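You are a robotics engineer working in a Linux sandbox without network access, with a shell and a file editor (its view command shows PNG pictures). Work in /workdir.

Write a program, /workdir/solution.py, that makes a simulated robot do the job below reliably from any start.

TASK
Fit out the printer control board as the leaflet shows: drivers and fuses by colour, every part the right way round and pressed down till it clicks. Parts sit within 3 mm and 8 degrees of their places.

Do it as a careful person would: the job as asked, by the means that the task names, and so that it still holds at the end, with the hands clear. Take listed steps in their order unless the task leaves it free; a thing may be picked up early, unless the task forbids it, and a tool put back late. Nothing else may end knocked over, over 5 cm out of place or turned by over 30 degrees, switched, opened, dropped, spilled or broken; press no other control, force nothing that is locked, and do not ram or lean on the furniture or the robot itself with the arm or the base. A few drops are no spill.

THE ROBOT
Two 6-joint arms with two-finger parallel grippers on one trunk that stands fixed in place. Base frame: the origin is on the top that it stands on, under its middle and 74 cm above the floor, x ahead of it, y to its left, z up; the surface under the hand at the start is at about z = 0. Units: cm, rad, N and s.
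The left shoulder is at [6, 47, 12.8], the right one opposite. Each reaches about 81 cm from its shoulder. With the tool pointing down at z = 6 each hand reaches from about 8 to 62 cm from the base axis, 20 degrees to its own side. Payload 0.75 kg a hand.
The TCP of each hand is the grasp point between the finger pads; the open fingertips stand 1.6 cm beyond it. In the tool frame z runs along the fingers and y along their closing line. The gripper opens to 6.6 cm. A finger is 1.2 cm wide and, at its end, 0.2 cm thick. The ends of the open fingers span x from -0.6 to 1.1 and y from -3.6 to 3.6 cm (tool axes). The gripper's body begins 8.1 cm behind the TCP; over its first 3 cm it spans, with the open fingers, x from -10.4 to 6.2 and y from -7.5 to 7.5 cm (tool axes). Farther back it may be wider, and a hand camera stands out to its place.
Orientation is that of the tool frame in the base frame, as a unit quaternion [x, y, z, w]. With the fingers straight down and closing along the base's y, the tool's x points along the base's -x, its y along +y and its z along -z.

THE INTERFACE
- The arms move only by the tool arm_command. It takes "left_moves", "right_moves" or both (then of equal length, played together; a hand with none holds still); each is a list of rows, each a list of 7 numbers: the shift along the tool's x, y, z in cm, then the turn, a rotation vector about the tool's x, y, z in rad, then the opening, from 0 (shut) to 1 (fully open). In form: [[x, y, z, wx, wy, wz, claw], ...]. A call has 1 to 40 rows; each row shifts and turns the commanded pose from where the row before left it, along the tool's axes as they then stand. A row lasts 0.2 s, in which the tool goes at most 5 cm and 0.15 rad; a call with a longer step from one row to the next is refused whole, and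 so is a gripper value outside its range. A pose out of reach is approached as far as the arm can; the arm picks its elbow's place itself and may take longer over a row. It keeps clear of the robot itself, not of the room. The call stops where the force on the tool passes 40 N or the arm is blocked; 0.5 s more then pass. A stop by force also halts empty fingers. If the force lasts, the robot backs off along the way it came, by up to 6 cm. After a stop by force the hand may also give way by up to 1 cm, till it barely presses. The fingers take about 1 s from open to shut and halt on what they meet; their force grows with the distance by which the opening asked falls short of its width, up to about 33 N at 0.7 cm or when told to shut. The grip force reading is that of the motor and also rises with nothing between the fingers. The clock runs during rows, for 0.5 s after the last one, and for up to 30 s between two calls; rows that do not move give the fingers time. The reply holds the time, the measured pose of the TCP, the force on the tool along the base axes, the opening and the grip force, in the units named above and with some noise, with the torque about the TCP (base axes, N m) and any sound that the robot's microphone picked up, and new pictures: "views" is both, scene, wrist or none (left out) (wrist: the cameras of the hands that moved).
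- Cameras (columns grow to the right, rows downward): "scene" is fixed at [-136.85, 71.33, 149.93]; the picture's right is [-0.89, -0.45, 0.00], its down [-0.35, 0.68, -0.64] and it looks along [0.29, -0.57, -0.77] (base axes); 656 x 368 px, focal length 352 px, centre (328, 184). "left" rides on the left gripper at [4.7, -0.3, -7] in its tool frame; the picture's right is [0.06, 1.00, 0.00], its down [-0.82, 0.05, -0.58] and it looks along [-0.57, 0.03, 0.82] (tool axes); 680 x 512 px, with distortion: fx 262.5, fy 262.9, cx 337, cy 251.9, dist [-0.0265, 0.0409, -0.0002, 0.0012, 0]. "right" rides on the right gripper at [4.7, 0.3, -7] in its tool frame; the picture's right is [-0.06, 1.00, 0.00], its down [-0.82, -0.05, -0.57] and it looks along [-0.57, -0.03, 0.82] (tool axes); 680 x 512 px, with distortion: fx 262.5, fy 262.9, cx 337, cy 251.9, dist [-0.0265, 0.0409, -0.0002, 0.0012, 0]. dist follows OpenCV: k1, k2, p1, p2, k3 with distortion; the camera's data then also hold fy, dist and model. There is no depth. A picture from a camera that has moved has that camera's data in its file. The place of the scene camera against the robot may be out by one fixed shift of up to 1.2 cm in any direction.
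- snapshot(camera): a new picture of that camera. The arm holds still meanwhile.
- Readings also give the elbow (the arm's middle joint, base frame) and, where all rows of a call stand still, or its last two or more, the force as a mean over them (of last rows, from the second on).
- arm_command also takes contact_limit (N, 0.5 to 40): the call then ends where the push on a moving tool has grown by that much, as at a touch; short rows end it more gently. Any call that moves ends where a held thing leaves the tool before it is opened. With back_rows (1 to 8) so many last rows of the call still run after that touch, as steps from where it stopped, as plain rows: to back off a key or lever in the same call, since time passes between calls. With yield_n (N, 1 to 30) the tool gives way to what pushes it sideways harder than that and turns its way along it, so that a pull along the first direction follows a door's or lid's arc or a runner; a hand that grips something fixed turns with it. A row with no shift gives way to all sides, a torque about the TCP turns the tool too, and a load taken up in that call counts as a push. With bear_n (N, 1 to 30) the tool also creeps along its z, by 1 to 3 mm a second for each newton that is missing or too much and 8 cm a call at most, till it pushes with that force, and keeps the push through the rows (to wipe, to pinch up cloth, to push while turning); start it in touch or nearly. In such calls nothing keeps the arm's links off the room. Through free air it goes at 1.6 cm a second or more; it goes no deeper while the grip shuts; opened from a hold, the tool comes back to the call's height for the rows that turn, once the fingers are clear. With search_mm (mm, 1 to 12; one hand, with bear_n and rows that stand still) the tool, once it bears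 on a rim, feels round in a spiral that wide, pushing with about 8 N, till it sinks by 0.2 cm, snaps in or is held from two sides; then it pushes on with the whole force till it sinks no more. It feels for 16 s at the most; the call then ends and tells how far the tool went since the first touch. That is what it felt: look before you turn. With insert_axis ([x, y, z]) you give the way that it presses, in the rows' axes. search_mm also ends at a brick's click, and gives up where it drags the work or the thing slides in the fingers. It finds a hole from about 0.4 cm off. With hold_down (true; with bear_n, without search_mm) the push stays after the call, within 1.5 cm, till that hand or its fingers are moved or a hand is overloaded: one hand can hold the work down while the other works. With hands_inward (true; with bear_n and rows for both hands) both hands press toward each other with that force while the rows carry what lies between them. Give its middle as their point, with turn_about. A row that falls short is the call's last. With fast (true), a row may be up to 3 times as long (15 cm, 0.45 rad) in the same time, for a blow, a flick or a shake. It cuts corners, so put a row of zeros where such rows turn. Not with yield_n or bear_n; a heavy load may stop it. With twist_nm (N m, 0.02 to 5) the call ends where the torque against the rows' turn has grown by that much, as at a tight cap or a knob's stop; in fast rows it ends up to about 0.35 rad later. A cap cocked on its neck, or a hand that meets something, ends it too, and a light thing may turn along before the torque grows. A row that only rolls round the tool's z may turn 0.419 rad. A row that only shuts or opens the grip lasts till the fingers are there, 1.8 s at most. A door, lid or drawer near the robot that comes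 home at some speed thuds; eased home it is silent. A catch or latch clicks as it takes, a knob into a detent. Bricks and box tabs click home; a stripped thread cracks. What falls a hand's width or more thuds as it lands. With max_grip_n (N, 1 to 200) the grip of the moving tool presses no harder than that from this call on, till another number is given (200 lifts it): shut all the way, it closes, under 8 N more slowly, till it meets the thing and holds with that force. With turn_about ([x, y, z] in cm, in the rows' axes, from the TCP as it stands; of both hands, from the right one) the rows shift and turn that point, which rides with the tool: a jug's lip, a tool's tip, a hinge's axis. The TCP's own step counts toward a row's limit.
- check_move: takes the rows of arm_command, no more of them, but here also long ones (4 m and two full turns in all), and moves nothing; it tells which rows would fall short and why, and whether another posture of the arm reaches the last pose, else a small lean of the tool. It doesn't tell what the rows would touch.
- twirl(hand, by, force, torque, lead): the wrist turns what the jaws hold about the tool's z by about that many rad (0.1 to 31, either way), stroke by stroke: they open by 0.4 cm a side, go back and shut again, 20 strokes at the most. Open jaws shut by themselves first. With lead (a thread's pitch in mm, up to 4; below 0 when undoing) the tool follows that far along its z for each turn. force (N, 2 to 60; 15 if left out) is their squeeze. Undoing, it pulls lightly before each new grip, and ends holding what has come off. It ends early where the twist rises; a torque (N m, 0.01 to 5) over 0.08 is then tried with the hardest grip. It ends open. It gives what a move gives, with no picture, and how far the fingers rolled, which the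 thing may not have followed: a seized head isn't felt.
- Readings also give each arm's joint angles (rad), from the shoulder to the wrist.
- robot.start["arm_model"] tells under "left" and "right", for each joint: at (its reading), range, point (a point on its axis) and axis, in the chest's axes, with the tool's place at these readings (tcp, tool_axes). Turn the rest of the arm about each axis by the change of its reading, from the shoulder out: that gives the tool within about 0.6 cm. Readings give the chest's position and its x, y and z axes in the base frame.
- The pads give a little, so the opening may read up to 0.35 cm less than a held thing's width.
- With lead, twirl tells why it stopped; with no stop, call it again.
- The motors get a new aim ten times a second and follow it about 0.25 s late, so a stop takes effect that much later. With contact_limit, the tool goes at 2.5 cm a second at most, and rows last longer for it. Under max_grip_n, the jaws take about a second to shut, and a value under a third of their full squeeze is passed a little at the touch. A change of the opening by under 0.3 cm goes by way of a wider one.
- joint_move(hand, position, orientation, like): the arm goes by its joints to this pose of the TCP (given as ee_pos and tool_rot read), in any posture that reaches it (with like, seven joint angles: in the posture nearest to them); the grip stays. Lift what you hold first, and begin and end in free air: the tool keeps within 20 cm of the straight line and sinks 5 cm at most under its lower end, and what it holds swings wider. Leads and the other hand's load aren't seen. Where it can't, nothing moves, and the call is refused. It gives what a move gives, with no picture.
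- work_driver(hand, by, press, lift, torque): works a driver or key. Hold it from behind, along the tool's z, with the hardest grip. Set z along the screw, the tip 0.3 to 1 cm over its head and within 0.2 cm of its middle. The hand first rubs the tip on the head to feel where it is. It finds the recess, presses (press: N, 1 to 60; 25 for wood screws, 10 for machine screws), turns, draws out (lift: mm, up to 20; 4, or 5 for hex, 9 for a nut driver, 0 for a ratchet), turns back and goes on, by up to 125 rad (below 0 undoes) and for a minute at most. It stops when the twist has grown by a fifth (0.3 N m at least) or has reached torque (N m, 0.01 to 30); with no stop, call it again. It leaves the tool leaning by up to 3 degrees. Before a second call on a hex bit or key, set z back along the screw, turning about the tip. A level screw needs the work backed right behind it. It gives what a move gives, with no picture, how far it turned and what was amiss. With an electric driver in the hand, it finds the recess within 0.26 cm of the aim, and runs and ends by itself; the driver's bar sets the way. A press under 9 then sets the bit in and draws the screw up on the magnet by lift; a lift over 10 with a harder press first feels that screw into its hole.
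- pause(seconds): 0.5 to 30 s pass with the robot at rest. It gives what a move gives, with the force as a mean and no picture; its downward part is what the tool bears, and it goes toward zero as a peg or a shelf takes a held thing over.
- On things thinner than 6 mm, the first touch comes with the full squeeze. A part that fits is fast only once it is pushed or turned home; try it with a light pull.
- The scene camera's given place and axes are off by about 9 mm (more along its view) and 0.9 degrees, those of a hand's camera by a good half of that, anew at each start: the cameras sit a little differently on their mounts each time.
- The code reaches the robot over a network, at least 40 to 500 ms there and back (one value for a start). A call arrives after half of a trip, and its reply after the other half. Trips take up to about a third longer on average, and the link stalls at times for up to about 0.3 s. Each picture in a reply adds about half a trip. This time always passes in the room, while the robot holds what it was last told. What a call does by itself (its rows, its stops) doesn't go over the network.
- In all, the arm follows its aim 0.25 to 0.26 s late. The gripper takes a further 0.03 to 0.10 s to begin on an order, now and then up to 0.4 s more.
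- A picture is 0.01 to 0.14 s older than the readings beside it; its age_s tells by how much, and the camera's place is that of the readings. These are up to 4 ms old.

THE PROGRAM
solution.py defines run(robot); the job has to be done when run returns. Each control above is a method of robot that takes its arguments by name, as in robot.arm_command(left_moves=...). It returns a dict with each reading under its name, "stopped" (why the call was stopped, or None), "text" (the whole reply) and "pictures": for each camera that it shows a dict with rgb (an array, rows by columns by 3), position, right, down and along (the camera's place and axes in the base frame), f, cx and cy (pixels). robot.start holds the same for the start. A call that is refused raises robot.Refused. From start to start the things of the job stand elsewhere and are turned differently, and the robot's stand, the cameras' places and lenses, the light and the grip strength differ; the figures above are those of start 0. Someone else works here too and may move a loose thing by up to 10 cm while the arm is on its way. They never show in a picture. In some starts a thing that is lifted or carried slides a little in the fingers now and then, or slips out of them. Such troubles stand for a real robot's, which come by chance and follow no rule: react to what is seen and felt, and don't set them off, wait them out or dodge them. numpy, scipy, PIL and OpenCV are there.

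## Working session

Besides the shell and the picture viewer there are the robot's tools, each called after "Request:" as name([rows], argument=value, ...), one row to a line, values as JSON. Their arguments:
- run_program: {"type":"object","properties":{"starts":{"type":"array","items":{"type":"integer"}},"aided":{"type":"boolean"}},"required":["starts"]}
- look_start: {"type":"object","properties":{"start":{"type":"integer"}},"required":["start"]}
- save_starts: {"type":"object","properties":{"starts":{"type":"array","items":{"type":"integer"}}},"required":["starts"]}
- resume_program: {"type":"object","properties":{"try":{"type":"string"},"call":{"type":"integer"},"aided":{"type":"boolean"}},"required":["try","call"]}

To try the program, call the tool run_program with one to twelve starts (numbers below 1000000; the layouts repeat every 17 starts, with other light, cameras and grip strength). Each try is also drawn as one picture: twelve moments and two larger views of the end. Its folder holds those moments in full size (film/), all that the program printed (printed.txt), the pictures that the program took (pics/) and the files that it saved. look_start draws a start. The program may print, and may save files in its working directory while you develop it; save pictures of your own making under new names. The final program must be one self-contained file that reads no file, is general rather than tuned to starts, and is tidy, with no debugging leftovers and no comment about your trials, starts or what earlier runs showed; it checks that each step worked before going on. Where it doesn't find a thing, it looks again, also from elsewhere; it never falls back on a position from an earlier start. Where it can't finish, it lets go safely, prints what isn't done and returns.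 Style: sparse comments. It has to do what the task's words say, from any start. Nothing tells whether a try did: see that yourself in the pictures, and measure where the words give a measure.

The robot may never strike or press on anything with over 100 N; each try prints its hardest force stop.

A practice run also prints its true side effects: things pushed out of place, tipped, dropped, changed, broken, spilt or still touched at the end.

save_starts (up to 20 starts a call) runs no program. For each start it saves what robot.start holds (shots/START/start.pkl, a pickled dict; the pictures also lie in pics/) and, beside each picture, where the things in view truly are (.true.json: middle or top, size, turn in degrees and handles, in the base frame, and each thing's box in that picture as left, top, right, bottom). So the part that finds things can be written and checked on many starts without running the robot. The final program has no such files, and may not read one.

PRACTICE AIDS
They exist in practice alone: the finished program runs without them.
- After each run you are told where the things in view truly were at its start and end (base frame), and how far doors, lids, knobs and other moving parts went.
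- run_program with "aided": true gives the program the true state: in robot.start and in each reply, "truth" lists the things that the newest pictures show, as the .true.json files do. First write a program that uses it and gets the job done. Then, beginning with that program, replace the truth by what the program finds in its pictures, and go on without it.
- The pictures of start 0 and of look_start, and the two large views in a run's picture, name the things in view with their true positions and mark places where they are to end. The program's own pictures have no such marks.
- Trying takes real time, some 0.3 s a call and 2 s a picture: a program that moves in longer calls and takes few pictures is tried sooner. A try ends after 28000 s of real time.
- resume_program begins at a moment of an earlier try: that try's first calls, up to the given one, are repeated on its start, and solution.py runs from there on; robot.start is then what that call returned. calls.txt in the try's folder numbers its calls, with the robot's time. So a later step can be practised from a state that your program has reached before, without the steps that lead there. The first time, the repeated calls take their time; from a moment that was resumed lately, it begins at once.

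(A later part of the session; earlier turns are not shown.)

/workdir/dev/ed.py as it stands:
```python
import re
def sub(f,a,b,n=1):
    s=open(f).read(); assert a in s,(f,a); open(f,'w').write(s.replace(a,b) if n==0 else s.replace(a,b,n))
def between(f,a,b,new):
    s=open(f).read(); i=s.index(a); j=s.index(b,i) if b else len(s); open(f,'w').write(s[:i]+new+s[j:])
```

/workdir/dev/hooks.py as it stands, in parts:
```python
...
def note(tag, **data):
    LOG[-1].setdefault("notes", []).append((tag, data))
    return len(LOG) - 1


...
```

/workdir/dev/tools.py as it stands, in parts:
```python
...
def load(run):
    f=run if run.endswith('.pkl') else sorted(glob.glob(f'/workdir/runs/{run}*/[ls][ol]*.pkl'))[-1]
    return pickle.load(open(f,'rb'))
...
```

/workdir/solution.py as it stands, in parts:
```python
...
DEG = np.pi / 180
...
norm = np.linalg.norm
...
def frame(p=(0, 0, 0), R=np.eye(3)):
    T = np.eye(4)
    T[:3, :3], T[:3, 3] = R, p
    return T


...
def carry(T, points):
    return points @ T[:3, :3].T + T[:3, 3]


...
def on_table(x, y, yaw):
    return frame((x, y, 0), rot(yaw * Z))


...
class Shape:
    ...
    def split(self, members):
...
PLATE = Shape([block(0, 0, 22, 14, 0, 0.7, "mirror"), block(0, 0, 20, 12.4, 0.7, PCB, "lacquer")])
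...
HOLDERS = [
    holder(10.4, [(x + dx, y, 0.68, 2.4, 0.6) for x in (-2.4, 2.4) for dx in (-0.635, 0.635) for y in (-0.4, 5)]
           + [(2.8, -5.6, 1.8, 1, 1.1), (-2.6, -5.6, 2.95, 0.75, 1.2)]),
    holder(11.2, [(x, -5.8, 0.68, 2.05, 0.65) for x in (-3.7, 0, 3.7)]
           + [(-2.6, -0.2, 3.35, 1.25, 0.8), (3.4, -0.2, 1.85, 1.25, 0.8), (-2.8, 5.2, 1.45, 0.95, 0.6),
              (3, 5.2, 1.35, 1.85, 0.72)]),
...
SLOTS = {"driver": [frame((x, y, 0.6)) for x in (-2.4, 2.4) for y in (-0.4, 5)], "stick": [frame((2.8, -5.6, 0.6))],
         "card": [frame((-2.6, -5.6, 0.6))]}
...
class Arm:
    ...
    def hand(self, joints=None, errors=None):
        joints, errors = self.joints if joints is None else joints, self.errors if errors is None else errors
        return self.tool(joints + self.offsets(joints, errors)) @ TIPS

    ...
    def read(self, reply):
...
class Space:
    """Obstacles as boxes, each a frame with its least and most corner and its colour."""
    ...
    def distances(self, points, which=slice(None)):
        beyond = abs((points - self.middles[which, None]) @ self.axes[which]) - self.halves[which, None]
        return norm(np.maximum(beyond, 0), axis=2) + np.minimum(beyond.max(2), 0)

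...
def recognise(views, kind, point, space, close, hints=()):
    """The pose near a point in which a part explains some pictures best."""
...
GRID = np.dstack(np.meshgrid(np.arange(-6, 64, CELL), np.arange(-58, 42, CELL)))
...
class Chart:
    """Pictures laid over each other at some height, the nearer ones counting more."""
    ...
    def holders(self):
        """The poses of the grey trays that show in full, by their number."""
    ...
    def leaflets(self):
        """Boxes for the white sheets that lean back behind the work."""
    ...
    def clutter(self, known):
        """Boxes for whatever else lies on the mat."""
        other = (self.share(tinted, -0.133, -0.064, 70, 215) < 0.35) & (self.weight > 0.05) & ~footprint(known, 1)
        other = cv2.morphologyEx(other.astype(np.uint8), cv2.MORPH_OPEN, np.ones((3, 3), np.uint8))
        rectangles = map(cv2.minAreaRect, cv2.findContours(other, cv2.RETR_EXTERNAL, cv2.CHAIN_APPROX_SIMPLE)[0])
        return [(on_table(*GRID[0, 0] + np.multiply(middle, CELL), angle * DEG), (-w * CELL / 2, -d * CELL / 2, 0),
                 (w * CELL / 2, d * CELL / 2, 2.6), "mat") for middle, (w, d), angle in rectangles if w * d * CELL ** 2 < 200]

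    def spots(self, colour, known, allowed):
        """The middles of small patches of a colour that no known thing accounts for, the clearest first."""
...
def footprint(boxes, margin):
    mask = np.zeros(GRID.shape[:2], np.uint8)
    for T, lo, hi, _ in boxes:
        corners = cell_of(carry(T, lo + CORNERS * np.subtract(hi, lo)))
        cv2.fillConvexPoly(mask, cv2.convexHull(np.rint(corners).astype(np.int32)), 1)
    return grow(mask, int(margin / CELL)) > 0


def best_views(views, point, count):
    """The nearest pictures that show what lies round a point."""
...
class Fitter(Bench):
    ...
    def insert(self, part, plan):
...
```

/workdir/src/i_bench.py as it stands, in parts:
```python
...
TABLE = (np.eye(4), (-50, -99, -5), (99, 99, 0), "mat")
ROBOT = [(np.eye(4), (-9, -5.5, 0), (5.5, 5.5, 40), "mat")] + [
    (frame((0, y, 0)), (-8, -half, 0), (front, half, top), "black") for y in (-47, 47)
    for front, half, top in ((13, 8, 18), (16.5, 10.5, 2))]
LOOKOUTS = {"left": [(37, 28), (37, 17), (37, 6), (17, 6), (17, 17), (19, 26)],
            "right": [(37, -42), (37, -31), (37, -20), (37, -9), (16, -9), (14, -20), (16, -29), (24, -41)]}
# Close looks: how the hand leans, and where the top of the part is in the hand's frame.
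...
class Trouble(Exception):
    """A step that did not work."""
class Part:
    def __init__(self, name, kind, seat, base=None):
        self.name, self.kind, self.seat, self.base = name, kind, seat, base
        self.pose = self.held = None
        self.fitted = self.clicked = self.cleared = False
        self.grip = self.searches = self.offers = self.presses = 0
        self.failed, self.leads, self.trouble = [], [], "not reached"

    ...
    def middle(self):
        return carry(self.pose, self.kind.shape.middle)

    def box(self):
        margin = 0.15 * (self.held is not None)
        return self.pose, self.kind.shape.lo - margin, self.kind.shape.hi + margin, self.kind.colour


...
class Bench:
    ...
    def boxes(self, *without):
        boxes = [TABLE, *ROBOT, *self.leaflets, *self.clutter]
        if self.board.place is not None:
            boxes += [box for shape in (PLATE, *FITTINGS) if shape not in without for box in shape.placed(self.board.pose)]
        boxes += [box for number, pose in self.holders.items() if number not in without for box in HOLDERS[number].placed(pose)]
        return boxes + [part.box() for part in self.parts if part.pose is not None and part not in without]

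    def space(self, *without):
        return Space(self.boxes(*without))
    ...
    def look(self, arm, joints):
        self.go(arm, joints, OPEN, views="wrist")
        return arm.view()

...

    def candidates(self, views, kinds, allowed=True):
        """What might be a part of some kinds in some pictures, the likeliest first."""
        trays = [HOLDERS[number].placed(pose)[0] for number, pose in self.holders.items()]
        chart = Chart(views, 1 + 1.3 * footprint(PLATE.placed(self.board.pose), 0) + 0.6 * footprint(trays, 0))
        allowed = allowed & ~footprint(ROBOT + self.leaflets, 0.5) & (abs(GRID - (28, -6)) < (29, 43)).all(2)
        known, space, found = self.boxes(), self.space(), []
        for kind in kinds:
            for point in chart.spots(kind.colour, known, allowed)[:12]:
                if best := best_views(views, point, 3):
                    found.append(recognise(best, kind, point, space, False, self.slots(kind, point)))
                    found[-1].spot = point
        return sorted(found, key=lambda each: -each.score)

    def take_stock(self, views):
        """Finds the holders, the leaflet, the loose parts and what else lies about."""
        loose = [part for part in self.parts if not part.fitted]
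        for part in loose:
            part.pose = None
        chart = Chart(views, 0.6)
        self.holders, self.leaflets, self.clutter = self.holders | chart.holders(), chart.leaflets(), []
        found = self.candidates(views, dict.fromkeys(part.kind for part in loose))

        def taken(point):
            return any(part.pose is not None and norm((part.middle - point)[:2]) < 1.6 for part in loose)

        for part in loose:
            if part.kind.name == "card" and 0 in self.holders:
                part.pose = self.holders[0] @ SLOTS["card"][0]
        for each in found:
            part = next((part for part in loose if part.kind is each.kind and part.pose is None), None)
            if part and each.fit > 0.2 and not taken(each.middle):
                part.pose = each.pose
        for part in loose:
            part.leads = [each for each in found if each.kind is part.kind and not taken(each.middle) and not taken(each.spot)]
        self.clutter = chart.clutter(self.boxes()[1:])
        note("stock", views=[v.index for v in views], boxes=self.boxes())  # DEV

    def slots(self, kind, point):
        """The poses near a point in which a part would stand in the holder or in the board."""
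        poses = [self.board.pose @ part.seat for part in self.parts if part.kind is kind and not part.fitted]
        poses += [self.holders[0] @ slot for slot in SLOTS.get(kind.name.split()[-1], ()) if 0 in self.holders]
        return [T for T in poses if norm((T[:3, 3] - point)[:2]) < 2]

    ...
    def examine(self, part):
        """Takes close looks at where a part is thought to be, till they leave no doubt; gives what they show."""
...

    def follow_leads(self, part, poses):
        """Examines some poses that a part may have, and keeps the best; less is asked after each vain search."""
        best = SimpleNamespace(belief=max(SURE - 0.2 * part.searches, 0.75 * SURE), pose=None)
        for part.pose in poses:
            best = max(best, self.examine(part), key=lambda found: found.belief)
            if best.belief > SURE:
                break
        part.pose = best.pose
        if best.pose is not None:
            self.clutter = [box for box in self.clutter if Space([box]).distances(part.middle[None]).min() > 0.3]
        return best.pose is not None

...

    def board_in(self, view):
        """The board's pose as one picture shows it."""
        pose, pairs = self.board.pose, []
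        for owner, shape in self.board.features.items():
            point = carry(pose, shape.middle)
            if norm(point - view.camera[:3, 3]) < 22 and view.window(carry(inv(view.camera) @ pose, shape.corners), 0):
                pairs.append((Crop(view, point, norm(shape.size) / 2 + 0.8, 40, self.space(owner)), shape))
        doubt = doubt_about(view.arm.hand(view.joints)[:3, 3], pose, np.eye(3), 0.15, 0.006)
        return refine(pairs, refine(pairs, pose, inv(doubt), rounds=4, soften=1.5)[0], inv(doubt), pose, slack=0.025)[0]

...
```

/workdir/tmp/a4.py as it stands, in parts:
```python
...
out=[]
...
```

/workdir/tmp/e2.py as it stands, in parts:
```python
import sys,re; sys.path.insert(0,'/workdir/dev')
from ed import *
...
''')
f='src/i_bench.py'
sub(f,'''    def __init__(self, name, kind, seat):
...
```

View /workdir/tmp/m.png

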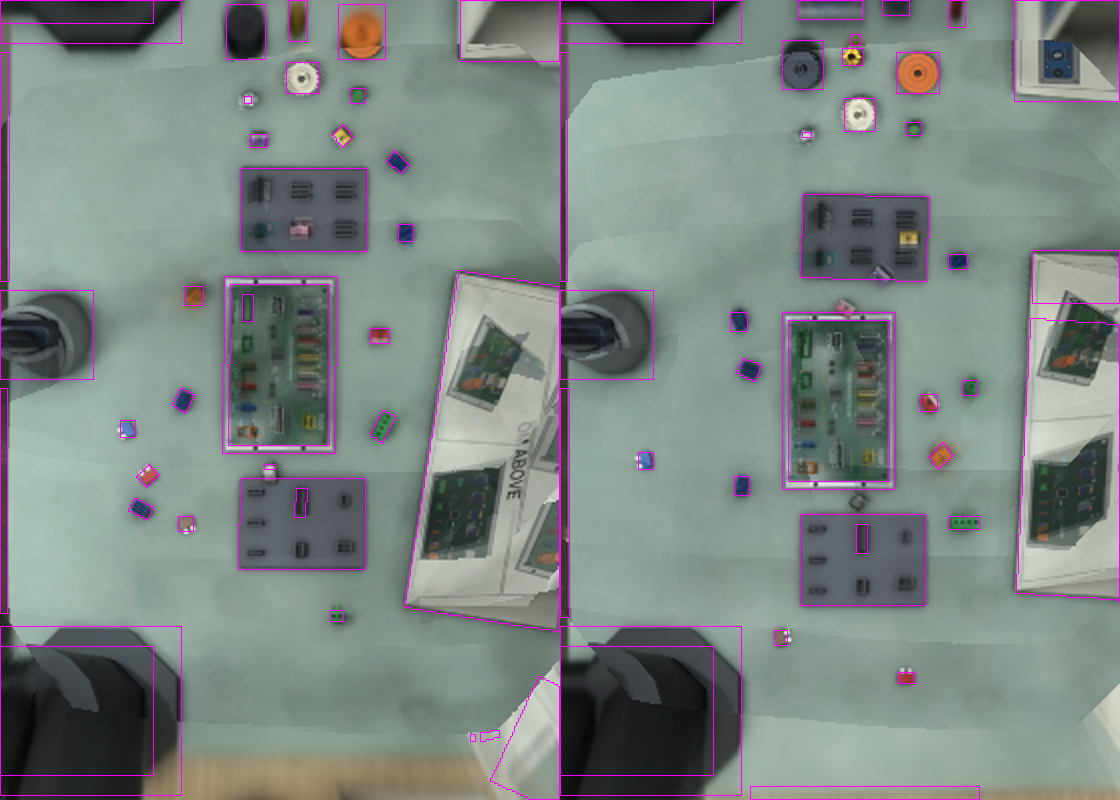

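```bash
cd /workdir; cat > tmp/e3.py <<'E'
import sys,re; sys.path.insert(0,'/workdir/dev')
from ed import *
f='src/i_bench.py'
between(f,'ROBOT =','LOOKOUTS','''ROBOT = [(np.eye(4), (-9, -5.5, 0), (5.5, 5.5, 40), "mat")] + [
    (on_table(6, y, yaw * DEG), (-radius, -0.42 * radius, 0), (radius, 0.42 * radius, top), "black")
    for y in (-47, 47) for radius, top in ((7.5, 18), (10.5, 2)) for yaw in (0, 45, 90, 135)]
SURE = 1.9
''')
sub(f,'self.fitted = self.clicked = self.cleared = False','self.seen = self.fitted = self.clicked = self.cleared = False')
sub(f,'self.failed, self.leads, self.trouble = [], [], "not reached"','self.failed, self.leads, self.not_at, self.trouble = [], [], [], "not reached"')
sub(f,'''    def box(self):
''','''    def mistaken_for(self, other):
        """Whether this part has only been guessed at, in the place that is now taken to be another's."""
        placed = isinstance(other, Part) and self.pose is not None and other.pose is not None
        return placed and not self.seen and norm((self.middle - other.middle)[:2]) < 1.5

    def box(self):
''')
sub(f,'''        return boxes + [part.box() for part in self.parts if part.pose is not None and part not in without]
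''','''        return boxes + [part.box() for part in self.parts
                        if part.pose is not None and part not in without and not any(map(part.mistaken_for, without))]
''')
between(f,'    def candidates(self','    def slots(self','''    def candidates(self, views, kinds, allowed=True):
        """What might be a part of some kinds in some pictures, each with its promise."""
        trays = [HOLDERS[number].placed(pose)[0] for number, pose in self.holders.items()]
        chart = Chart(views, 1 + 1.3 * footprint(PLATE.placed(self.board.pose), 0) + 0.6 * footprint(trays, 0))
        allowed = allowed & ~footprint(ROBOT + self.leaflets, 1) & (abs(GRID - (28, -6)) < (29, 43)).all(2)
        bulky = Space(ROBOT + [box for box in self.clutter if min(box[2][:2]) > 1.75])
        known, space, found = self.boxes(), self.space(), []
        for kind in kinds:
            for point in chart.spots(kind.colour, known, allowed)[:12]:
                if best := best_views(views, point, 3):
                    lead = recognise(best, kind, point, space, False, self.slots(kind, point))
                    lead.promise = max(lead.score + 2, 0.1) * (0.4 if bulky.distances(point[None]).min() < 1.5 else 1)
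                    if lead.fit < 0.2:
                        lead.pose, lead.middle = frame(point - 0.7 * Z), point
                    found.append(lead)
        return found

    def take_stock(self, views):
        """Finds the holders, the leaflet, the loose parts and what else lies about."""
        loose = [part for part in self.parts if not part.fitted]
        for part in loose:
            part.pose, part.seen = None, False
        chart = Chart(views, 0.6)
        self.holders, self.leaflets, self.clutter = self.holders | chart.holders(), chart.leaflets(), []
        self.clutter = chart.clutter(self.boxes()[1:])
        found = self.candidates(views, dict.fromkeys(part.kind for part in loose))
        for part in loose:
            part.leads = [lead for lead in found if lead.kind is part.kind]
            if part.kind.name == "card" and 0 in self.holders and not part.not_at:
                part.pose = self.holders[0] @ SLOTS["card"][0]
        for part, lead in sorted(((part, lead) for part in loose for lead in part.leads), key=lambda pair: Part.doubt(*pair)):
            free = all(other.pose is None or norm((other.middle - lead.middle)[:2]) > 1.5 for other in loose)
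            if part.pose is None and lead.fit > 0.2 and free:
                part.pose, part.leads = lead.pose, [other for other in part.leads if other is not lead]
        self.clutter = []
        self.clutter = chart.clutter(self.boxes()[1:])
        note("stock", views=[v.index for v in views], boxes=self.boxes())  # DEV

''')
sub(f,'''    def mistaken_for(''','''    def doubt(self, lead):
        return -lead.promise * 0.6 ** sum(norm((lead.middle - point)[:2]) < 1.5 for point in self.not_at)

    def mistaken_for(''')
between(f,'    def follow_leads(self','    def board_in(self','''    def follow_leads(self, part, count):
        """Examines a part's pose and its likeliest leads, and keeps the best; less is asked after each vain search."""
        leads = sorted(part.leads, key=part.doubt)
        poses, part.leads = [part.pose] * (part.pose is not None) + [lead.pose for lead in leads[:count]], leads[count:]
        best = SimpleNamespace(belief=max(SURE - 0.15 * part.searches, 1.5), pose=None)
        for part.pose in poses:
            point, found = part.middle, self.examine(part)
            best = max(best, found, key=lambda each: each.belief)
            if best.belief > SURE:
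                break
            part.not_at.append(point)
        part.pose, part.seen = best.pose, best.pose is not None
        if part.seen:
            self.clutter = [box for box in self.clutter if Space([box]).distances(part.middle[None]).min() > 0.3]
            for other in self.parts:
                other.pose = None if other.mistaken_for(part) else other.pose
        return part.seen

    def find(self, part):
        """Makes sure of a part's pose: where it was, else near by, else anywhere."""
        if part.pose is not None:
            last = part.middle
            if self.follow_leads(part, 0 if part.seen else min(sum(lead.promise > 3 for lead in part.leads), 2)):
                return
            nearest = sorted(self.lookouts, key=lambda at: norm(carry(at[0].hand(at[1]), 15 * Z - 2 * X) - last))[:4]
            views = [self.look(*at) for at in sorted(nearest, key=lambda at: at[0] is not self.working)]
            part.leads += self.candidates(views, [part.kind], norm(GRID - last[:2], axis=2) < 15)
        if not self.follow_leads(part, 5):
            part.searches += 1
            self.take_stock([self.look(*at) for at in self.lookouts])
            raise Trouble("not found")

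''')
E
python3 tmp/e3.py; cat > dev/lint.py <<'E'
import ast,builtins,sys
src=open('/workdir/solution.py').read(); t=ast.parse(src)
def bound(n):
    s=set()
    for x in ast.walk(n):
        if isinstance(x,ast.Name) and not isinstance(x.ctx,ast.Load): s.add(x.id)
        elif isinstance(x,ast.arg): s.add(x.arg)
        elif isinstance(x,(ast.FunctionDef,ast.ClassDef)): s.add(x.name)
        elif isinstance(x,ast.alias): s.add((x.asname or x.name).split('.')[0])
        elif isinstance(x,ast.ExceptHandler) and x.name: s.add(x.name)
    return s
G=set(dir(builtins))
for n in t.body: G|={n.name} if isinstance(n,(ast.FunctionDef,ast.ClassDef)) else bound(n)
fs=[f for n in t.body for f in ([n] if isinstance(n,ast.FunctionDef) else n.body if isinstance(n,ast.ClassDef) else []) if isinstance(f,ast.FunctionDef)]
for f in fs:
    loads={x.id for x in ast.walk(f) if isinstance(x,ast.Name) and isinstance(x.ctx,ast.Load)}
    for u in loads-G-bound(f): print('undefined',f.name,u)
    for u in bound(f)-loads-{f.name,'_','self'}: print('unused local',f.name,u)
names={x.id for x in ast.walk(t) if isinstance(x,ast.Name) and isinstance(x.ctx,ast.Load)}|{x.attr for x in ast.walk(t) if isinstance(x,ast.Attribute) and isinstance(x.ctx,ast.Load)}
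print('unused',(G-set(dir(builtins))|{f.name for f in fs}|{x.attr for x in ast.walk(t) if isinstance(x,ast.Attribute)})-names)
own={x.attr for x in ast.walk(t) if isinstance(x,ast.Attribute) and not isinstance(x.ctx,ast.Load)}|{f.name for f in fs}|{k.arg for k in ast.walk(t) if isinstance(k,ast.keyword)}
print('attrs?',{x.attr for x in ast.walk(t) if isinstance(x,ast.Attribute) and isinstance(x.value,ast.Name) and x.value.id in('self','part','arm','kind','found','lead','plan','view')}-own)
print('lines',src.count('\n'),'longest',max(map(len,src.split('\n'))))
E
./py dev/build.py dev/hooks.py dev/rep.py && ./py dev/lint.py; ./py dev/t_survey.py 23 & ./py dev/t_survey.py 34; wait
```

```text
unused {'__getattr__'}
attrs? {'update', 'append'}
lines 2134 longest 221
23 63s Traceback (most recent call last):
  File "/workdir/dev/t_survey.py", line 18, in <module>
    out+='\n  %s at %s truth %s T%s leads %s'%(p.name,None if p.pose is None else p.middle,[t['centre'] for t in tr][:1],[t['tilt'] for t in tr][:1],' '.join('%.1f/%.1f%s'%(l.score,l.fit,'*' if near(l.middle if l.fit>.2 else l.spot)<1.6 else '') for l in p.leads[:7]))
                                                                                                                                                     ~~~~~~~~^^^^^^^^^^^^^^^^^^^^^^^^^^^^^^^^^^^^^^^^^^^^^^^^^^^^^^^^^^^^^^^^^^^^^^^^^^^^^^^^^^^^^^^^^^^^^^^^^^^^^^^^^^^^^^
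  File "/workdir/dev/t_survey.py", line 18, in <genexpr>
    out+='\n  %s at %s truth %s T%s leads %s'%(p.name,None if p.pose is None else p.middle,[t['centre'] for t in tr][:1],[t['tilt'] for t in tr][:1],' '.join('%.1f/%.1f%s'%(l.score,l.fit,'*' if near(l.middle if l.fit>.2 else l.spot)<1.6 else '') for l in p.leads[:7]))
                                                                                                                                                                                                                                 ^^^^^^
AttributeError: 'types.SimpleNamespace' object has no attribute 'spot'
```

```bash
cd /workdir; sed -i 's/near(l.middle if l.fit>.2 else l.spot)/near(l.middle)/' dev/t_survey.py; df -h /workdir | tail -1; du -sh runs
```

```text
/dev/vda        252G  5.7G   76G   7% /
4.1G	runs
```

Request:
run_program(starts=[20,21,23,27], aided=true)

```text
start 20: the program ran to its end; ended at 1308 s after 459 calls; force stops 0; side effects: none; picture: runs/022_start20/film.png
truly, at the start (base frame, cm): purple motor driver middle [25.8, 19.8, 0.6], turned -11.0 degrees; red motor driver middle [28.9, 10.5, 1.2], turned -109.0 degrees; yellow motor driver middle [33.3, 16.6, 1.0], turned 29.0 degrees; pink motor driver middle [24.8, 4.9, 0.6], turned 103.0 degrees; red fuse middle [18.2, -29.7, 0.6], turned 0.0 degrees; wide terminal plug middle [31.5, -5.2, 1.4], turned 164.0 degrees; relay middle [35.3, -37.4, 1.5], turned 151.0 degrees; radio module middle [43.2, -20.2, 0.8], turned -126.0 degrees; memory card middle [21.1, 13.6, 2.2], turned -90.0 degrees; memory stick middle [21.1, 8.2, 2.9], turned -90.0 degrees; heat sink middle [42.1, 14.6, 0.8], turned -5.0 degrees; heat sink middle [36.2, -8.9,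 0.8], turned -165.0 degrees; heat sink middle [35.2, -0.3, 0.8], turned -120.0 degrees; heat sink middle [44.5, -30.9, 0.8], turned -77.0 degrees; driver holder middle [26.7, 11.0, 0.9], turned -90.0 degrees; retaining cap middle [33.2, 25.5, 0.8], turned -90.0 degrees
truly, at the end (base frame, cm): purple motor driver middle [27.1, -1.0, 2.0], turned -90.0 degrees; red motor driver middle [27.1, -4.3, 2.0], turned -90.0 degrees; yellow motor driver middle [27.1, -7.6, 2.0], turned -90.0 degrees; pink motor driver middle [27.1, -10.9, 2.0], turned -90.0 degrees; radio module middle [27.3, -15.7, 2.2], turned -90.0 degrees; memory card middle [23.7, -15.5, 3.1], turned -90.0 degrees; heat sink middle [27.1, -10.9, 3.1], turned -89.0 degrees; heat sink middle [27.1, -1.0, 3.1], turned 90.0 degrees; heat sink middle [27.1, -4.3, 3.1], turned 90.0 degrees; heat sink middle [27.1, -7.6, 3.1], turned -90.0 degrees; small gear middle [25.7, 34.5, 0.8], turned -90.0 degrees; large gear middle [19.2, 33.0, 0.8], turned -90.0 degrees; fuse holder middle [26.7, -28.3, 0.7], turned -90.0 degrees; idler gear middle [26.4, 27.5, 0.8], turned -90.0 degrees; spur gear middle [33.7, 32.5, 0.6], turned -90.0 degrees; drive yoke middle [19.7, 24.8, 1.2], turned -90.0 degrees
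23 board [24.2 -8.7 -90.2] 6
calls 460 pics 166 real 1851 cpu 229

start 21: the program ran to its end; ended at 1338 s after 574 calls; force stops 1, the hardest at 40 N; side effects: none; picture: runs/022_start21/film.png
truly, at the start (base frame, cm): purple motor driver middle [25.9, 24.8, 0.6], turned -91.0 degrees; red motor driver middle [41.1, 0.1, 0.6], turned 87.0 degrees; yellow motor driver middle [36.2, 25.2, 0.6], turned 41.0 degrees; pink motor driver middle [31.3, 13.6, 1.2], turned -90.0 degrees; wide terminal plug middle [41.5, -11.2, 1.2], turned 60.0 degrees; narrow terminal plug middle [36.1, -35.0, 1.2], turned 5.0 degrees; relay middle [18.1, 5.3, 1.5], turned -45.0 degrees; radio module middle [27.6, -17.1, 0.8], turned -87.0 degrees; memory card middle [26.1, 18.6, 2.2], turned -90.0 degrees; memory stick middle [26.1, 13.2, 2.9], turned -90.0 degrees; heat sink middle [43.1, 22.0, 0.8], turned -41.0 degrees; heat sink middle [44.3, 13.1, 0.8], turned 82.0 degrees; leaflet middle [57.2, -14.1, 13.3], turned -99.0 degrees; fuse holder middle [31.7, -23.3, 0.7], turned -90.0 degrees; driver holder middle [31.7, 16.0, 0.9], turned -90.0 degrees; drive yoke middle [24.7, 29.8, 1.2], turned -90.0 degrees
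truly, at the end (base frame, cm): red motor driver middle [32.1, 0.7, 2.0], turned -90.0 degrees; yellow motor driver middle [32.1, -2.6, 2.0], turned -91.0 degrees; pink motor driver middle [32.1, -5.9, 2.0], turned -91.0 degrees; brown fuse middle [24.9, -4.1, 2.4], turned 90.0 degrees; red fuse middle [24.9, -6.6, 2.4], turned 90.0 degrees; blue fuse middle [24.9, -9.1, 2.4], turned 90.0 degrees; wide terminal plug middle [24.7, 3.7, 2.6], turned -90.0 degrees; narrow terminal plug middle [24.7, -0.7, 2.6], turned -90.0 degrees; relay middle [25.1, -11.9, 2.9], turned 90.0 degrees; radio module middle [32.3, -10.7, 2.2], turned -90.0 degrees; memory card middle [28.7, -10.4, 3.0], turned -90.0 degrees; memory stick middle [28.4, 4.1, 3.7], turned -89.0 degrees; heat sink middle [32.1, 0.7, 3.1], turned -90.0 degrees; heat sink middle [32.1, -2.6, 3.1], turned 89.0 degrees; heat sink middle [32.1, 4.0, 3.1], turned 90.0 degrees; heat sink middle [32.1, -5.9, 3.1], turned 90.0 degrees
23 board [28.9 -3.7 -90.2] 6
44 TROUBLE purple driver it did not go in
221 STOP stopped in row 2 (left hand): the force on the tool passed its limit at 40 N (the readings [4.7 -9.2 1.5]
250 AGAIN heat sink of the yellow driver
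260 AGAIN heat sink of the yellow driver
270 AGAIN heat sink of the red driver
281 AGAIN heat sink of the red driver
291 AGAIN pink driver
302 AGAIN pink driver
312 AGAIN heat sink of the yellow driver
322 AGAIN heat sink of the yellow driver
332 AGAIN heat sink of the red driver
343 AGAIN heat sink of the red driver
353 AGAIN pink driver
364 AGAIN pink driver
calls 575 pics 144 real 1868 cpu 157

start 23: the program ran to its end; ended at 1118 s after 442 calls; force stops 0; side effects: none; picture: runs/022_start23/film.png
truly, at the start (base frame, cm): purple motor driver middle [34.0, 7.1, 1.2], turned -132.0 degrees; red motor driver middle [39.9, -8.7, 0.6], turned -142.0 degrees; yellow motor driver middle [37.5, 11.8, 1.2], turned 91.0 degrees; pink motor driver middle [29.5, 2.9, 0.8], turned -122.0 degrees; brown fuse middle [21.5, -37.8, 0.3], turned -165.0 degrees; red fuse middle [37.0, -42.7, 0.3], turned -92.0 degrees; wide terminal plug middle [44.0, -23.8, 1.2], turned -1.0 degrees; narrow terminal plug middle [45.0, -6.9, 1.2], turned 59.0 degrees; relay middle [41.1, -15.4, 1.5], turned -53.0 degrees; radio module middle [31.1, -20.9, 0.8], turned -126.0 degrees; memory card middle [26.5, 14.7, 2.2], turned -92.0 degrees; memory stick middle [26.3, 9.3, 2.9], turned -92.0 degrees; heat sink middle [43.5, 8.9, 0.8], turned 14.0 degrees; driver holder middle [32.0, 11.9, 0.9], turned -92.0 degrees; retaining cap middle [38.2, 25.5, 0.8], turned -90.0 degrees; drive yoke middle [24.7, 24.8, 1.2], turned -90.0 degrees
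truly, at the end (base frame, cm): purple motor driver middle [32.1, -1.0, 2.0], turned -91.0 degrees; red motor driver middle [32.1, -4.3, 2.0], turned -90.0 degrees; yellow motor driver middle [32.1, -7.6, 2.0], turned -90.0 degrees; pink motor driver middle [32.1, -10.9, 2.0], turned -90.0 degrees; brown fuse middle [24.9, -9.1, 2.4], turned 90.0 degrees; red fuse middle [24.9, -11.6, 2.4], turned -90.0 degrees; blue fuse middle [24.9, -14.1, 2.5], turned 91.0 degrees; wide terminal plug middle [24.7, -1.3, 2.6], turned -90.0 degrees; narrow terminal plug middle [24.7, -5.7, 2.8], turned -90.0 degrees; relay middle [25.1, -16.9, 2.9], turned -90.0 degrees; radio module middle [32.3, -15.7, 2.2], turned -90.0 degrees; memory card middle [28.7, -15.6, 3.0], turned -90.0 degrees; memory stick middle [28.4, -0.9, 3.7], turned -89.0 degrees; heat sink middle [32.1, -4.3, 3.1], turned 90.0 degrees; heat sink middle [32.1, -10.9, 3.1], turned -90.0 degrees; heat sink middle [32.1, -7.6, 3.1], turned 90.0 degrees
23 board [28.9 -8.4 -89.8] 6
calls 443 pics 152 real 1611 cpu 174

start 27: the program ran to its end; ended at 1660 s after 607 calls; force stops 0; side effects: none; picture: runs/022_start27/film.png
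truly, at the start (base frame, cm): purple motor driver middle [36.9, 22.9, 0.6], turned -84.0 degrees; red motor driver middle [41.6, 0.2, 0.6], turned -171.0 degrees; yellow motor driver middle [33.7, 20.4, 1.2], turned 122.0 degrees; pink motor driver middle [25.5, 15.9, 1.2], turned 83.0 degrees; wide terminal plug middle [27.4, -36.0, 1.2], turned -112.0 degrees; narrow terminal plug middle [34.4, -6.4, 1.2], turned -155.0 degrees; relay middle [35.0, -14.6, 1.5], turned -122.0 degrees; heat sink middle [41.1, 6.5, 0.8], turned 100.0 degrees; heat sink middle [37.4, 10.0, 0.8], turned -158.0 degrees; heat sink middle [37.1, -22.5, 0.8], turned -123.0 degrees; driver holder middle [26.7, 16.0, 0.9], turned -90.0 degrees; fuse holder middle [25.6, -25.1, 0.7], turned -91.0 degrees; retaining cap middle [33.2, 30.5, 0.8], turned -90.0 degrees; leaflet middle [57.4, -2.4, 13.3], turned -91.0 degrees; idler gear middle [26.4, 32.5, 0.8], turned -90.0 degrees; spur gear middle [33.7, 37.5, 0.6], turned -90.0 degrees
truly, at the end (base frame, cm): red motor driver middle [27.1, 0.7, 2.0], turned -90.0 degrees; yellow motor driver middle [27.1, -2.6, 2.0], turned -90.0 degrees; pink motor driver middle [27.1, -5.9, 2.0], turned -90.0 degrees; brown fuse middle [34.6, 0.3, 0.3], turned 62.0 degrees; red fuse middle [19.9, -6.6, 2.4], turned -90.0 degrees; blue fuse middle [20.0, -9.1, 2.5], turned -90.0 degrees; relay middle [20.1, -11.9, 2.9], turned -90.0 degrees; radio module middle [27.3, -10.7, 2.2], turned -90.0 degrees; memory card middle [23.7, -10.4, 3.0], turned -90.0 degrees; heat sink middle [27.1, 4.0, 3.1], turned -90.0 degrees; heat sink middle [27.1, -2.6, 3.1], turned 90.0 degrees; heat sink middle [27.1, 0.7, 3.1], turned 90.0 degrees; heat sink middle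 [27.1, -5.9, 3.1], turned 90.0 degrees; spur gear middle [33.7, 37.5, 0.6], turned -90.0 degrees; large gear middle [19.2, 38.0, 0.8], turned -90.0 degrees; retaining cap middle [33.2, 30.5, 0.8], turned -90.0 degrees
23 board [23.5 -3.8 -90.1] 5
61 TROUBLE wide plug not found
132 STOP stopped in row 7 (left hand): the held thing left the tool; the commanded pose is now the  [-0.8 0.8 0.0]
Not fitted: the brown fuse (not reached)
calls 608 pics 209 real 2293 cpu 297
```

```bash
cd /workdir; cat dev/slim.py; for d in runs/022*; do ./py dev/slim.py $d; done; cat > dev/summ.py <<'E'
import sys,re,glob,pickle,numpy as np
for d in sorted(glob.glob('/workdir/runs/%s*'%sys.argv[1])):
    L=pickle.load(open(d+'/slim.pkl','rb')); print('==',d.split('/')[-1],'L',int(d.split('start')[-1])%17); last=None; o=''
    for l in open(d+'/out.txt'):
        w=l.split(); tag=w[1]
        m=re.match(r'\d+ \w+ ((?:sink )?\w+ (?:driver|fuse|plug)|radio|relay|stick|card)',l)
        if m and tag!='stock' and m[1]!=last: last=m[1]; o+='\n%4s %-12s'%(w[0],last.replace(' driver','D'))
        f=lambda k:re.search(k+r' (\[.*?\]|\S+)',l)[1]
        v=lambda k:np.array(f(k)[1:-1].split(),float)
        if tag=='exam': o+=' E'+f('B')[:-1]
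        elif tag in('plan','stage','slide'): o+=' %s%s'%(tag,re.search(r'(left|right) (\S+)',l)[2][:-1])
        elif tag=='grip': o+=' g%.0f'%np.linalg.norm(v('off'))
        elif tag=='held' and float(f('gain'))>.5: o+=' SLID'
        elif tag=='down': o+=' d%.0f/%.0f'%(np.linalg.norm(v('miss')[:2]),v('miss')[2])
        elif tag=='press': o+=' p'+w[2]
        elif tag=='heard': o+=' '+{'snap':'*','pop':'POP'}.get(w[2],w[2])
        elif tag=='done': o+=' OK'
        elif tag in('TROUBLE','STOP','AGAIN','home'): o+=' '+tag+('('+' '.join(w[-3:])+')' if tag=='TROUBLE' else '')
    print(o[1:])
    T={}
    for e in L:
        for t in e.get('truth') or []:
            if re.search('motor driver|fuse$|plug|relay|radio|memory|sink',t['name']) and (t['name']!='heat sink' or t['centre'][2]>2.9 and t['centre'][2]<3.4): T[t['name']+(str(round(t['centre'][1]/1.65)) if t['name']=='heat sink' else '')]=t
    print('final',' '.join('%s z%.1f T%d;'%(k.replace(' motor','').replace(' terminal','').replace('memory ','').replace('heat ',''),t['centre'][2],t['tilt']) for k,t in T.items() if t['tilt']>1))
E
./py dev/summ.py 022
```

```text
import pickle,sys,glob,os
for d in sys.argv[1:]:
    L=pickle.load(open(d+'/log.pkl','rb'))
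    os.makedirs(d+'/jpg',exist_ok=True)
    for i,e in enumerate(L):
        for k,p in e['pictures'].items():
            f='/workdir/%s/jpg/%d_%s.jpg'%(d,i,k); open(f,'wb').write(p['rgb'].tobytes()); p['rgb']=f
    pickle.dump(L,open(d+'/slim.pkl','wb'))
== 022_start20 L 3
  26 redD         E2.9
  28 purpleD      E2.9 plan2.9 g2 d0/-2 * p11 E2.7 OK
  50 redD         E2.9 plan3.0 g2 d1/-1 * p11 E2.8 OK
  72 yellowD      E2.9 plan3.9 g1 d1/-4 * p11 E2.9 OK
  93 pinkD        E2.9 plan3.5 g2 d0/-1 * p11 E2.4 OK
 113 sink purpleD E2.9 plan2.0 g1 d1/-1 * p11 OK
 132 sink redD    E2.9 plan2.2 g2 * d1/-1 OK
 150 sink yellowD E2.9 plan2.2 g2 d1/-1 * p11 OK
 171 sink pinkD   E2.9 plan3.4 g1 d1/-3 * p11 OK
 193 radio        E2.9 plan3.4 g1 d1/-2 p11 p17 * p23 OK
 216 brown fuse   E1.2 E1.2 E1.1 E1.3 E1.6 E1.4 E1.6 E1.5 E2.0 stage3.6 g1 E2.3 plan7.3 g1 d2/-4 p11 * p17 E2.5 OK
 268 red fuse     E2.8 stage4.6 g1 E2.9 plan7.0 g1 d1/-5 p11 * p17 E2.3 E2.3 OK
 309 blue fuse    E2.9 plan7.9 g1 d0/-4 * p11 OK
 328 wide plug    E2.6 plan2.1 g1 d1/-3 p11 p17 * p23 E2.7 OK
 353 narrow plug  E2.2 E2.3 E2.2 stage2.6 g1 E2.1 E2.3 E2.4 plan5.4 g2 d2/-6 p11 p17 * p23 OK
 395 relay        E2.9 E2.9 plan2.0 g1 d1/-2 p11 * p17 OK
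 416 stick        E3.7 plan2.0 g1 d0/-8 p11 * p17 OK
 436 card         E2.8 plan2.8 g3 d1/-6 p11 * p17 OK
final radio module z2.2 T2; blue fuse z2.5 T2;
== 022_start21 L 4
  26 purpleD      E2.9 E2.9 plan2.9 g1 d5/-2 p11 p17 p23 p29 TROUBLE(not go in) E2.9 plan2.9 g1 d0/-2 * p11 OK
  71 redD         E2.9 plan3.4 g1 d0/-2 * p11 OK
  90 yellowD      E2.9 E2.9 plan3.0 g1 d0/-2 * p11 OK
 107 pinkD        E3.7 plan3.6 g2 d1/-2 * p11 E2.9 OK
 130 sink purpleD E2.9 plan2.3 g1 * POP d0/1 p11 p17 p23 p29 E3.7 p11 p17 p23 p29 home E3.7 p11 p17 p23 p29 home E3.6 OK
 181 sink redD    E2.9 plan2.2 g2 d1/-1 * p11 OK
 204 sink yellowD E2.8 E2.8 plan2.3 g1 * POP d0/-0 p11 p17 p23 p29 POP STOP E3.7 p11 p17 p23 p29 home E3.7 p11 p17 p23 p29 home E3.7 OK AGAIN p11 p17 p23 p29 home AGAIN p11 p17 p23 p29 home AGAIN p11 p17 p23 p29
 280 sink redD    home AGAIN p11 p17 p23 p29 home
 291 pinkD        AGAIN p11 p17 p23 p29 home AGAIN p11 p17 p23 p29 home AGAIN p11 p17 p23 p29
 321 sink yellowD home AGAIN p11 p17 p23 p29 home AGAIN p11 p17 p23 p29
 342 sink redD    home AGAIN p11 p17 p23 p29 home
 353 pinkD        AGAIN p11 p17 p23 p29 home AGAIN p11 p17 p23 p29 home
 377 sink pinkD   E2.9 plan2.7 g2 d1/-1 * p11 OK
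 399 radio        E2.8 plan3.7 g0 d1/-3 p11 * p17 OK
 417 brown fuse   E2.9 plan6.5 g4 d1/-4 p11 * p17 OK
 438 red fuse     E2.9 plan6.8 g1 d0/-4 p11 * p17 OK
 458 blue fuse    E2.9 plan6.9 g1 d0/-3 * p11 OK
 477 wide plug    E2.7 plan2.1 g0 d1/-6 p11 * p17 OK
 495 narrow plug  E2.6 plan2.0 g0 d1/-6 p11 * p17 OK
 513 relay        E2.9 plan2.1 g2 d1/-4 p11 p17 * p23 OK
 532 stick        E3.7 plan2.0 g2 d0/-6 p11 * p17 OK
 555 card         E2.9 plan2.7 g1 d1/-9 p11 * p17 OK
final wide plug z2.6 T2;
== 022_start23 L 6
  26 purpleD      E2.6 plan2.9 g1 * d0/-0 E2.5 OK
  47 redD         E2.9 plan2.9 g1 d0/-1 * p11 E2.9 p11 p17 p23 p29 home E3.1 OK
  83 yellowD      E2.9 plan4.0 g0 * d0/-1 OK
 102 pinkD        E2.8 plan4.6 g1 * d0/-1 OK
 121 sink purpleD E2.9 plan2.1 g1 d0/-1 * p11 OK
 139 sink redD    E2.9 plan2.1 g1 d0/-2 * p11 OK
 158 sink yellowD E2.9 plan3.0 g1 * d0/-1 POP E3.7 p11 p17 p23 p29 home E3.7 p11 p17 p23 p29 home E3.7 OK
 200 sink pinkD   E2.9 plan2.1 g1 d1/-0 * p11 OK
 220 radio        E1.9 plan4.4 g0 d1/-4 p11 * p17 E2.9 E3.5 OK
 243 brown fuse   E2.9 E2.9 stage3.6 g1 E2.9 plan6.4 g1 d1/-3 p11 * p17 OK
 277 red fuse     E2.9 E2.8 plan6.8 g0 d1/-4 * p11 E2.6 p11 p17 p23 p29 home E2.7 OK
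 309 blue fuse    E2.9 plan6.2 g2 d2/-3 * p11 E2.4 OK
 332 wide plug    E2.7 plan2.0 g3 d1/-5 p11 p17 * p23 E2.6 OK
 356 narrow plug  E2.7 plan2.1 g4 d2/-5 p11 * p17 OK
 378 relay        E2.9 plan2.0 g1 d1/-6 p11 p17 * p23 OK
 400 stick        E3.7 plan2.1 g0 d0/-8 p11 * p17 OK
 420 card         E2.9 plan3.2 g1 d2/-6 p11 p17 * p23 OK
final 
== 022_start27 L 10
  26 sink pinkD   E2.9
  29 wide plug    E0.9 E0.6 E0.0 E0.8 E0.8 TROUBLE(plug not found)
  65 purpleD      E2.9 plan2.8 g1 d0/-2 * p11 OK
  83 redD         E2.9 plan3.4 g2 d0/-2 p11 p17 p23 p29 E2.9 * p11 home E3.0 OK
 118 yellowD      E2.9 plan2.9 g1 STOP d1/-2 p11 p17 p23 p29 E2.9 E2.9 plan3.6 g1 d1/-2 * p11 E2.9 OK
 168 pinkD        E2.9 plan3.2 g3 * d1/-0 OK
 188 sink purpleD E2.9 plan2.1 g2 d1/-0 * p11 OK
 210 sink redD    E2.9 plan2.2 g2 * POP d0/-1 p11 p17 p23 p29 E3.7 p11 p17 p23 p29 home E3.7 p11 p17 p23 p29 home E3.7 OK
 261 sink yellowD E2.9 plan2.2 g4 * d0/-1 E3.7 OK
 283 sink pinkD   E2.9 plan2.3 g1 d0/-1 * p11 OK
 302 radio        E2.9 plan3.9 g3 d2/-2 p11 * p17 E3.5 OK
 326 brown fuse   E2.8 stage4.9 g1 SLID E2.9 stage3.7 g1 E2.6 stage3.6 g1 E2.9 stage3.7 g3 E2.9 stage3.7 g1 E2.9 stage3.6 g1 E2.6 stage3.6 g7
 443 red fuse     E2.9 plan7.2 g1 d1/-4 * p11 E2.3 OK
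 465 blue fuse    E2.9 stage3.5 g1 E2.9 plan7.0 g0 d1/-5 * p11 E2.4 OK
 502 wide plug    E2.6 plan2.1 g2 d1/-6 p11 * p17 OK
 524 narrow plug  E2.6 plan2.0 g1 d1/-4 p11 * p17 OK
 546 relay        E2.9 plan2.0 g2 d0/-4 p11 p17 * p23 OK
 570 stick        E3.7 plan2.0 g1 d1/-7 p11 * p17 OK
 589 card         E3.1 plan2.6 g1 d1/-10 p11 * p17 OK
final blue fuse z2.5 T2; radio module z2.2 T2; brown fuse z0.3 T90;
```

```bash
cd /workdir; awk '$1>=30 && $1<=44 || $1>=136 && $1<=150 || $1>=212 && $1<=224' runs/022_start21/out.txt | cut -c1-150; echo; awk '$1>=164 && $1<=174' runs/022_start23/out.txt | cut -c1-150;  echo; awk '$1>=217 && $1<=226' runs/022_start27/out.txt | cut -c1-150; python3 - <<'E'
import pickle
L=pickle.load(open('/workdir/runs/022_start21/slim.pkl','rb'))
for i in list(range(138,144))+list(range(213,224)):
    e=L[i]; print(i,e['call'][:5],e['left_ee_pos'],e['left_force'],e['left_width'],e.get('heard'))
print(L[221]['text'][:700])
E
```

```text
32 grip purple driver miss 0.05 width -0.05 off [-0.2 0.4 -0.5]
33 held purple driver fit 1.42 a 0.94 d [0.3 0.1 -0.6] 0 err [4.7 -3.4 2.1] T0 y-0 gain 0.02 by [-0.2 0.7 1.1]
36 held purple driver fit 0.60 a 0.92 d [-0.3 -0.1 0.9] 0 err [2.5 -2.5 1.3] T1 y0 gain 0.00 by [0.1 -1.5 -2.8]
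36 hover purple driver board [0.9 0.4 -0.6]
37 poise purple driver miss [2.9 -2.9 3.5 0.0]
38 poise purple driver miss [-1.7 -2.6 4.4 -0.0]
39 down purple driver miss [-4.1 -2.7 -1.5 -0.5]
40 press 11 0.07 [-0.3 -0.2] [-2.3 2.6 12.5] False
41 press 17 0.18 [-0.4 -0.3] [0.6 -1.0 16.6] False
42 press 23 0.26 [-0.3 -0.5] [7.0 -9.9 23.6] False
43 press 29 0.97 [-0.2 -0.4] [-2.2 2.9 25.1] False
43 pressed purple driver miss [-4.3 -3.1 -0.5 -0.6] click False
44 TROUBLE purple driver it did not go in
138 grip sink purple driver miss 0.10 width -0.08 off [0.7 -0.2 -1.2]
139 held sink purple driver fit 1.98 a 0.96 d [0.2 0.1 0.0] 0 err [0.9 -1.4 0.7] T1 y180 gain -0.01 by [-0.6 -0.2 -3.1]
142 held sink purple driver fit 0.88 a 0.93 d [0.1 -0.0 0.5] 0 err [3.5 -2.9 -0.2] T1 y180 gain -0.03 by [-0.4 -1.0 -3.6]
142 hover sink purple driver board [1.5 -0.0 0.5]
143 poise sink purple driver miss [0.9 0.7 2.9 0.0]
144 poise sink purple driver miss [0.1 0.6 4.0 0.1]
145 heard snap
145 heard pop
145 down sink purple driver miss [0.4 0.1 1.0 -0.2]
146 press 11 0.19 [0.1 -0.0] [6.4 12.1 14.3] False
147 press 17 0.28 [0.1 -0.0] [1.1 5.2 17.2] False
148 press 23 0.36 [0.1 -0.1] [6.1 12.6 25.0] False
149 press 29 0.47 [0.2 0.0] [4.6 9.1 29.4] False
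149 pressed sink purple driver miss [0.6 0.1 1.5 -0.2] click False
213 held sink yellow driver fit 0.86 a 0.91 d [0.2 0.0 0.2] 0 err [3.3 -1.8 -0.5] T1 y0 gain -0.08 by [-0.8 -0.7 -7.9]
213 hover sink yellow driver board [1.2 1.4 -0.7]
214 poise sink yellow driver miss [0.4 -0.5 3.1 0.1]
215 heard snap
215 heard pop
215 poise sink yellow driver miss [0.6 -0.0 5.1 0.0]
216 down sink yellow driver miss [0.5 0.0 -0.0 -0.1]
217 press 11 0.79 [-0.3 -0.1] [-1.3 2.8 9.9] False
218 press 17 0.89 [-0.5 -0.2] [2.6 -3.0 19.1] False
219 press 23 0.85 [-0.5 -0.2] [-3.8 7.6 20.0] False
220 press 29 1.01 [-0.5 -0.3] [1.3 -2.2 27.1] False
220 pressed sink yellow driver miss [0.0 -0.2 1.0 -0.2] click False
221 heard pop
221 STOP stopped in row 2 (left hand): the force on the tool passed its limit at 40 N (the readings [4.7 -9.2 1.5]

164 held sink yellow driver fit 1.82 a 0.96 d [-0.1 0.3 0.4] 0 err [2.0 1.5 -1.2] T0 y-180 gain -0.03 by [-0.6 -0.6 -2.7]
168 held sink yellow driver fit 1.50 a 0.89 d [-0.3 -0.0 0.0] 0 err [1.8 1.5 0.3] T1 y-180 gain -0.10 by [0.8 1.9 12.4]
168 hover sink yellow driver board [0.5 0.5 -0.2]
169 heard snap
169 poise sink yellow driver miss [0.5 -0.0 4.7 0.4]
169 down sink yellow driver miss [0.5 -0.0 -0.8 0.4]
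169 pressed sink yellow driver miss [0.5 -0.0 -0.8 0.4] click True
170 heard pop
174 exam sink yellow driver fit 1.78 a 0.96 d [-0.1 0.6 0.1] 0 lead 4.42 B 3.76 at [32.2 -7.4 3.1] t0 err [1.4 1.8 -0.3] T0 y-0

218 grip sink red driver miss 0.10 width -0.06 off [-1.4 -0.1 -1.7]
219 held sink red driver fit 1.75 a 0.92 d [-0.1 -0.0 0.1] 0 err [-1.4 -4.2 0.1] T0 y-180 gain -0.04 by [-0.5 -0.2 -3.4]
222 held sink red driver fit 0.51 a 0.67 d [0.0 -0.0 -0.2] 0 err [-1.1 -3.8 -0.2] T0 y-180 gain -0.01 by [-0.4 -0.1 -2.8]
222 hover sink red driver board [0.4 -0.4 -0.5]
223 poise sink red driver miss [0.1 1.5 2.0 0.0]
224 poise sink red driver miss [0.3 1.3 2.9 -0.0]
225 poise sink red driver miss [-0.1 -0.5 3.5 0.0]
226 heard snap
226 heard pop
226 down sink red driver miss [-0.3 -0.3 -0.9 0.1]
138 arm_c [26.47, 36.24, 21.19] [2.1, -0.8, -0.4] 6.58 None
139 arm_c [26.47, 36.25, 21.2] [1.6, 0.1, 0.0] 6.58 None
140 arm_c [26.46, 36.25, 21.2] [1.4, -0.6, 0.1] 6.58 None
141 joint [26.46, 36.25, 21.2] [1.8, -1.7, -0.2] 6.58 None
142 arm_c [26.46, 36.25, 21.21] [1.2, -1.0, 0.6] 6.58 None
143 arm_c [26.46, 36.25, 21.21] [0.0, -1.5, 0.1] 6.58 None
213 arm_c [32.1, -2.06, 5.22] [2.7, -5.3, 5.1] 1.84 None
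214 arm_c [32.15, -1.96, 4.41] [0.0, -0.4, 1.8] 1.84 None
215 arm_c [32.12, -2.0, 4.21] [-0.5, -0.5, 0.8] 1.84 snap, pop
216 arm_c [32.12, -2.01, 4.17] [6.0, -12.2, 3.9] 1.84 None
217 arm_c [32.15, -2.0, 4.09] [-1.3, 2.8, 9.9] 1.84 None
218 arm_c [32.17, -1.99, 4.08] [2.6, -3.0, 19.1] 1.84 None
219 arm_c [32.17, -1.99, 4.08] [-3.8, 7.6, 20.0] 1.84 None
220 arm_c [32.18, -1.98, 4.07] [1.3, -2.2, 27.1] 1.84 None
221 arm_c [31.97, -1.99, 3.09] [4.7, -9.2, 1.5] 2.26 pop
222 joint [31.97, -2.0, 3.11] [1.7, -1.9, -1.0] 2.27 None
223 arm_c [31.84, -1.98, 5.46] [0.0, -0.8, -7.2] 2.58 None
time_s: 577.5
left_ee_pos: [31.97, -1.99, 3.09]
left_tool_rot: [1.0, -0.014, -0.006, -0.021]
left_force: [4.7, -9.2, 1.5]
left_ft_torque: [0.09, -0.17, -0.02]
left_width: 2.26
left_gripper_force: 0.0
left_joint angles: [1.087, 0.862, 0.0, 0.867, -0.012, 1.454, -2.08]
left_elbow: [18.48, 23.37, 27.65]
right_ee_pos: [27.03, -35.55, 21.44]
right_tool_rot: [-0.493, 0.87, 0.001, 0.004]
right_force: [0.4, -0.3, 0.1]
right_ft_torque: [-0.01, 0.0, -0.01]
right_width: 6.58
right_gripper_force: 0.1
right_joint angles: [0.497, -0.398, 0.0, 2.014, 0.002, 1.52, -0.534]
right_elbow: [0.57, -50.02, 42.97]
left joints allow a turn about the tool's z of: [0.873, -5.061]
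chest position: [-0.0, 0.01, 12.8]
che
```

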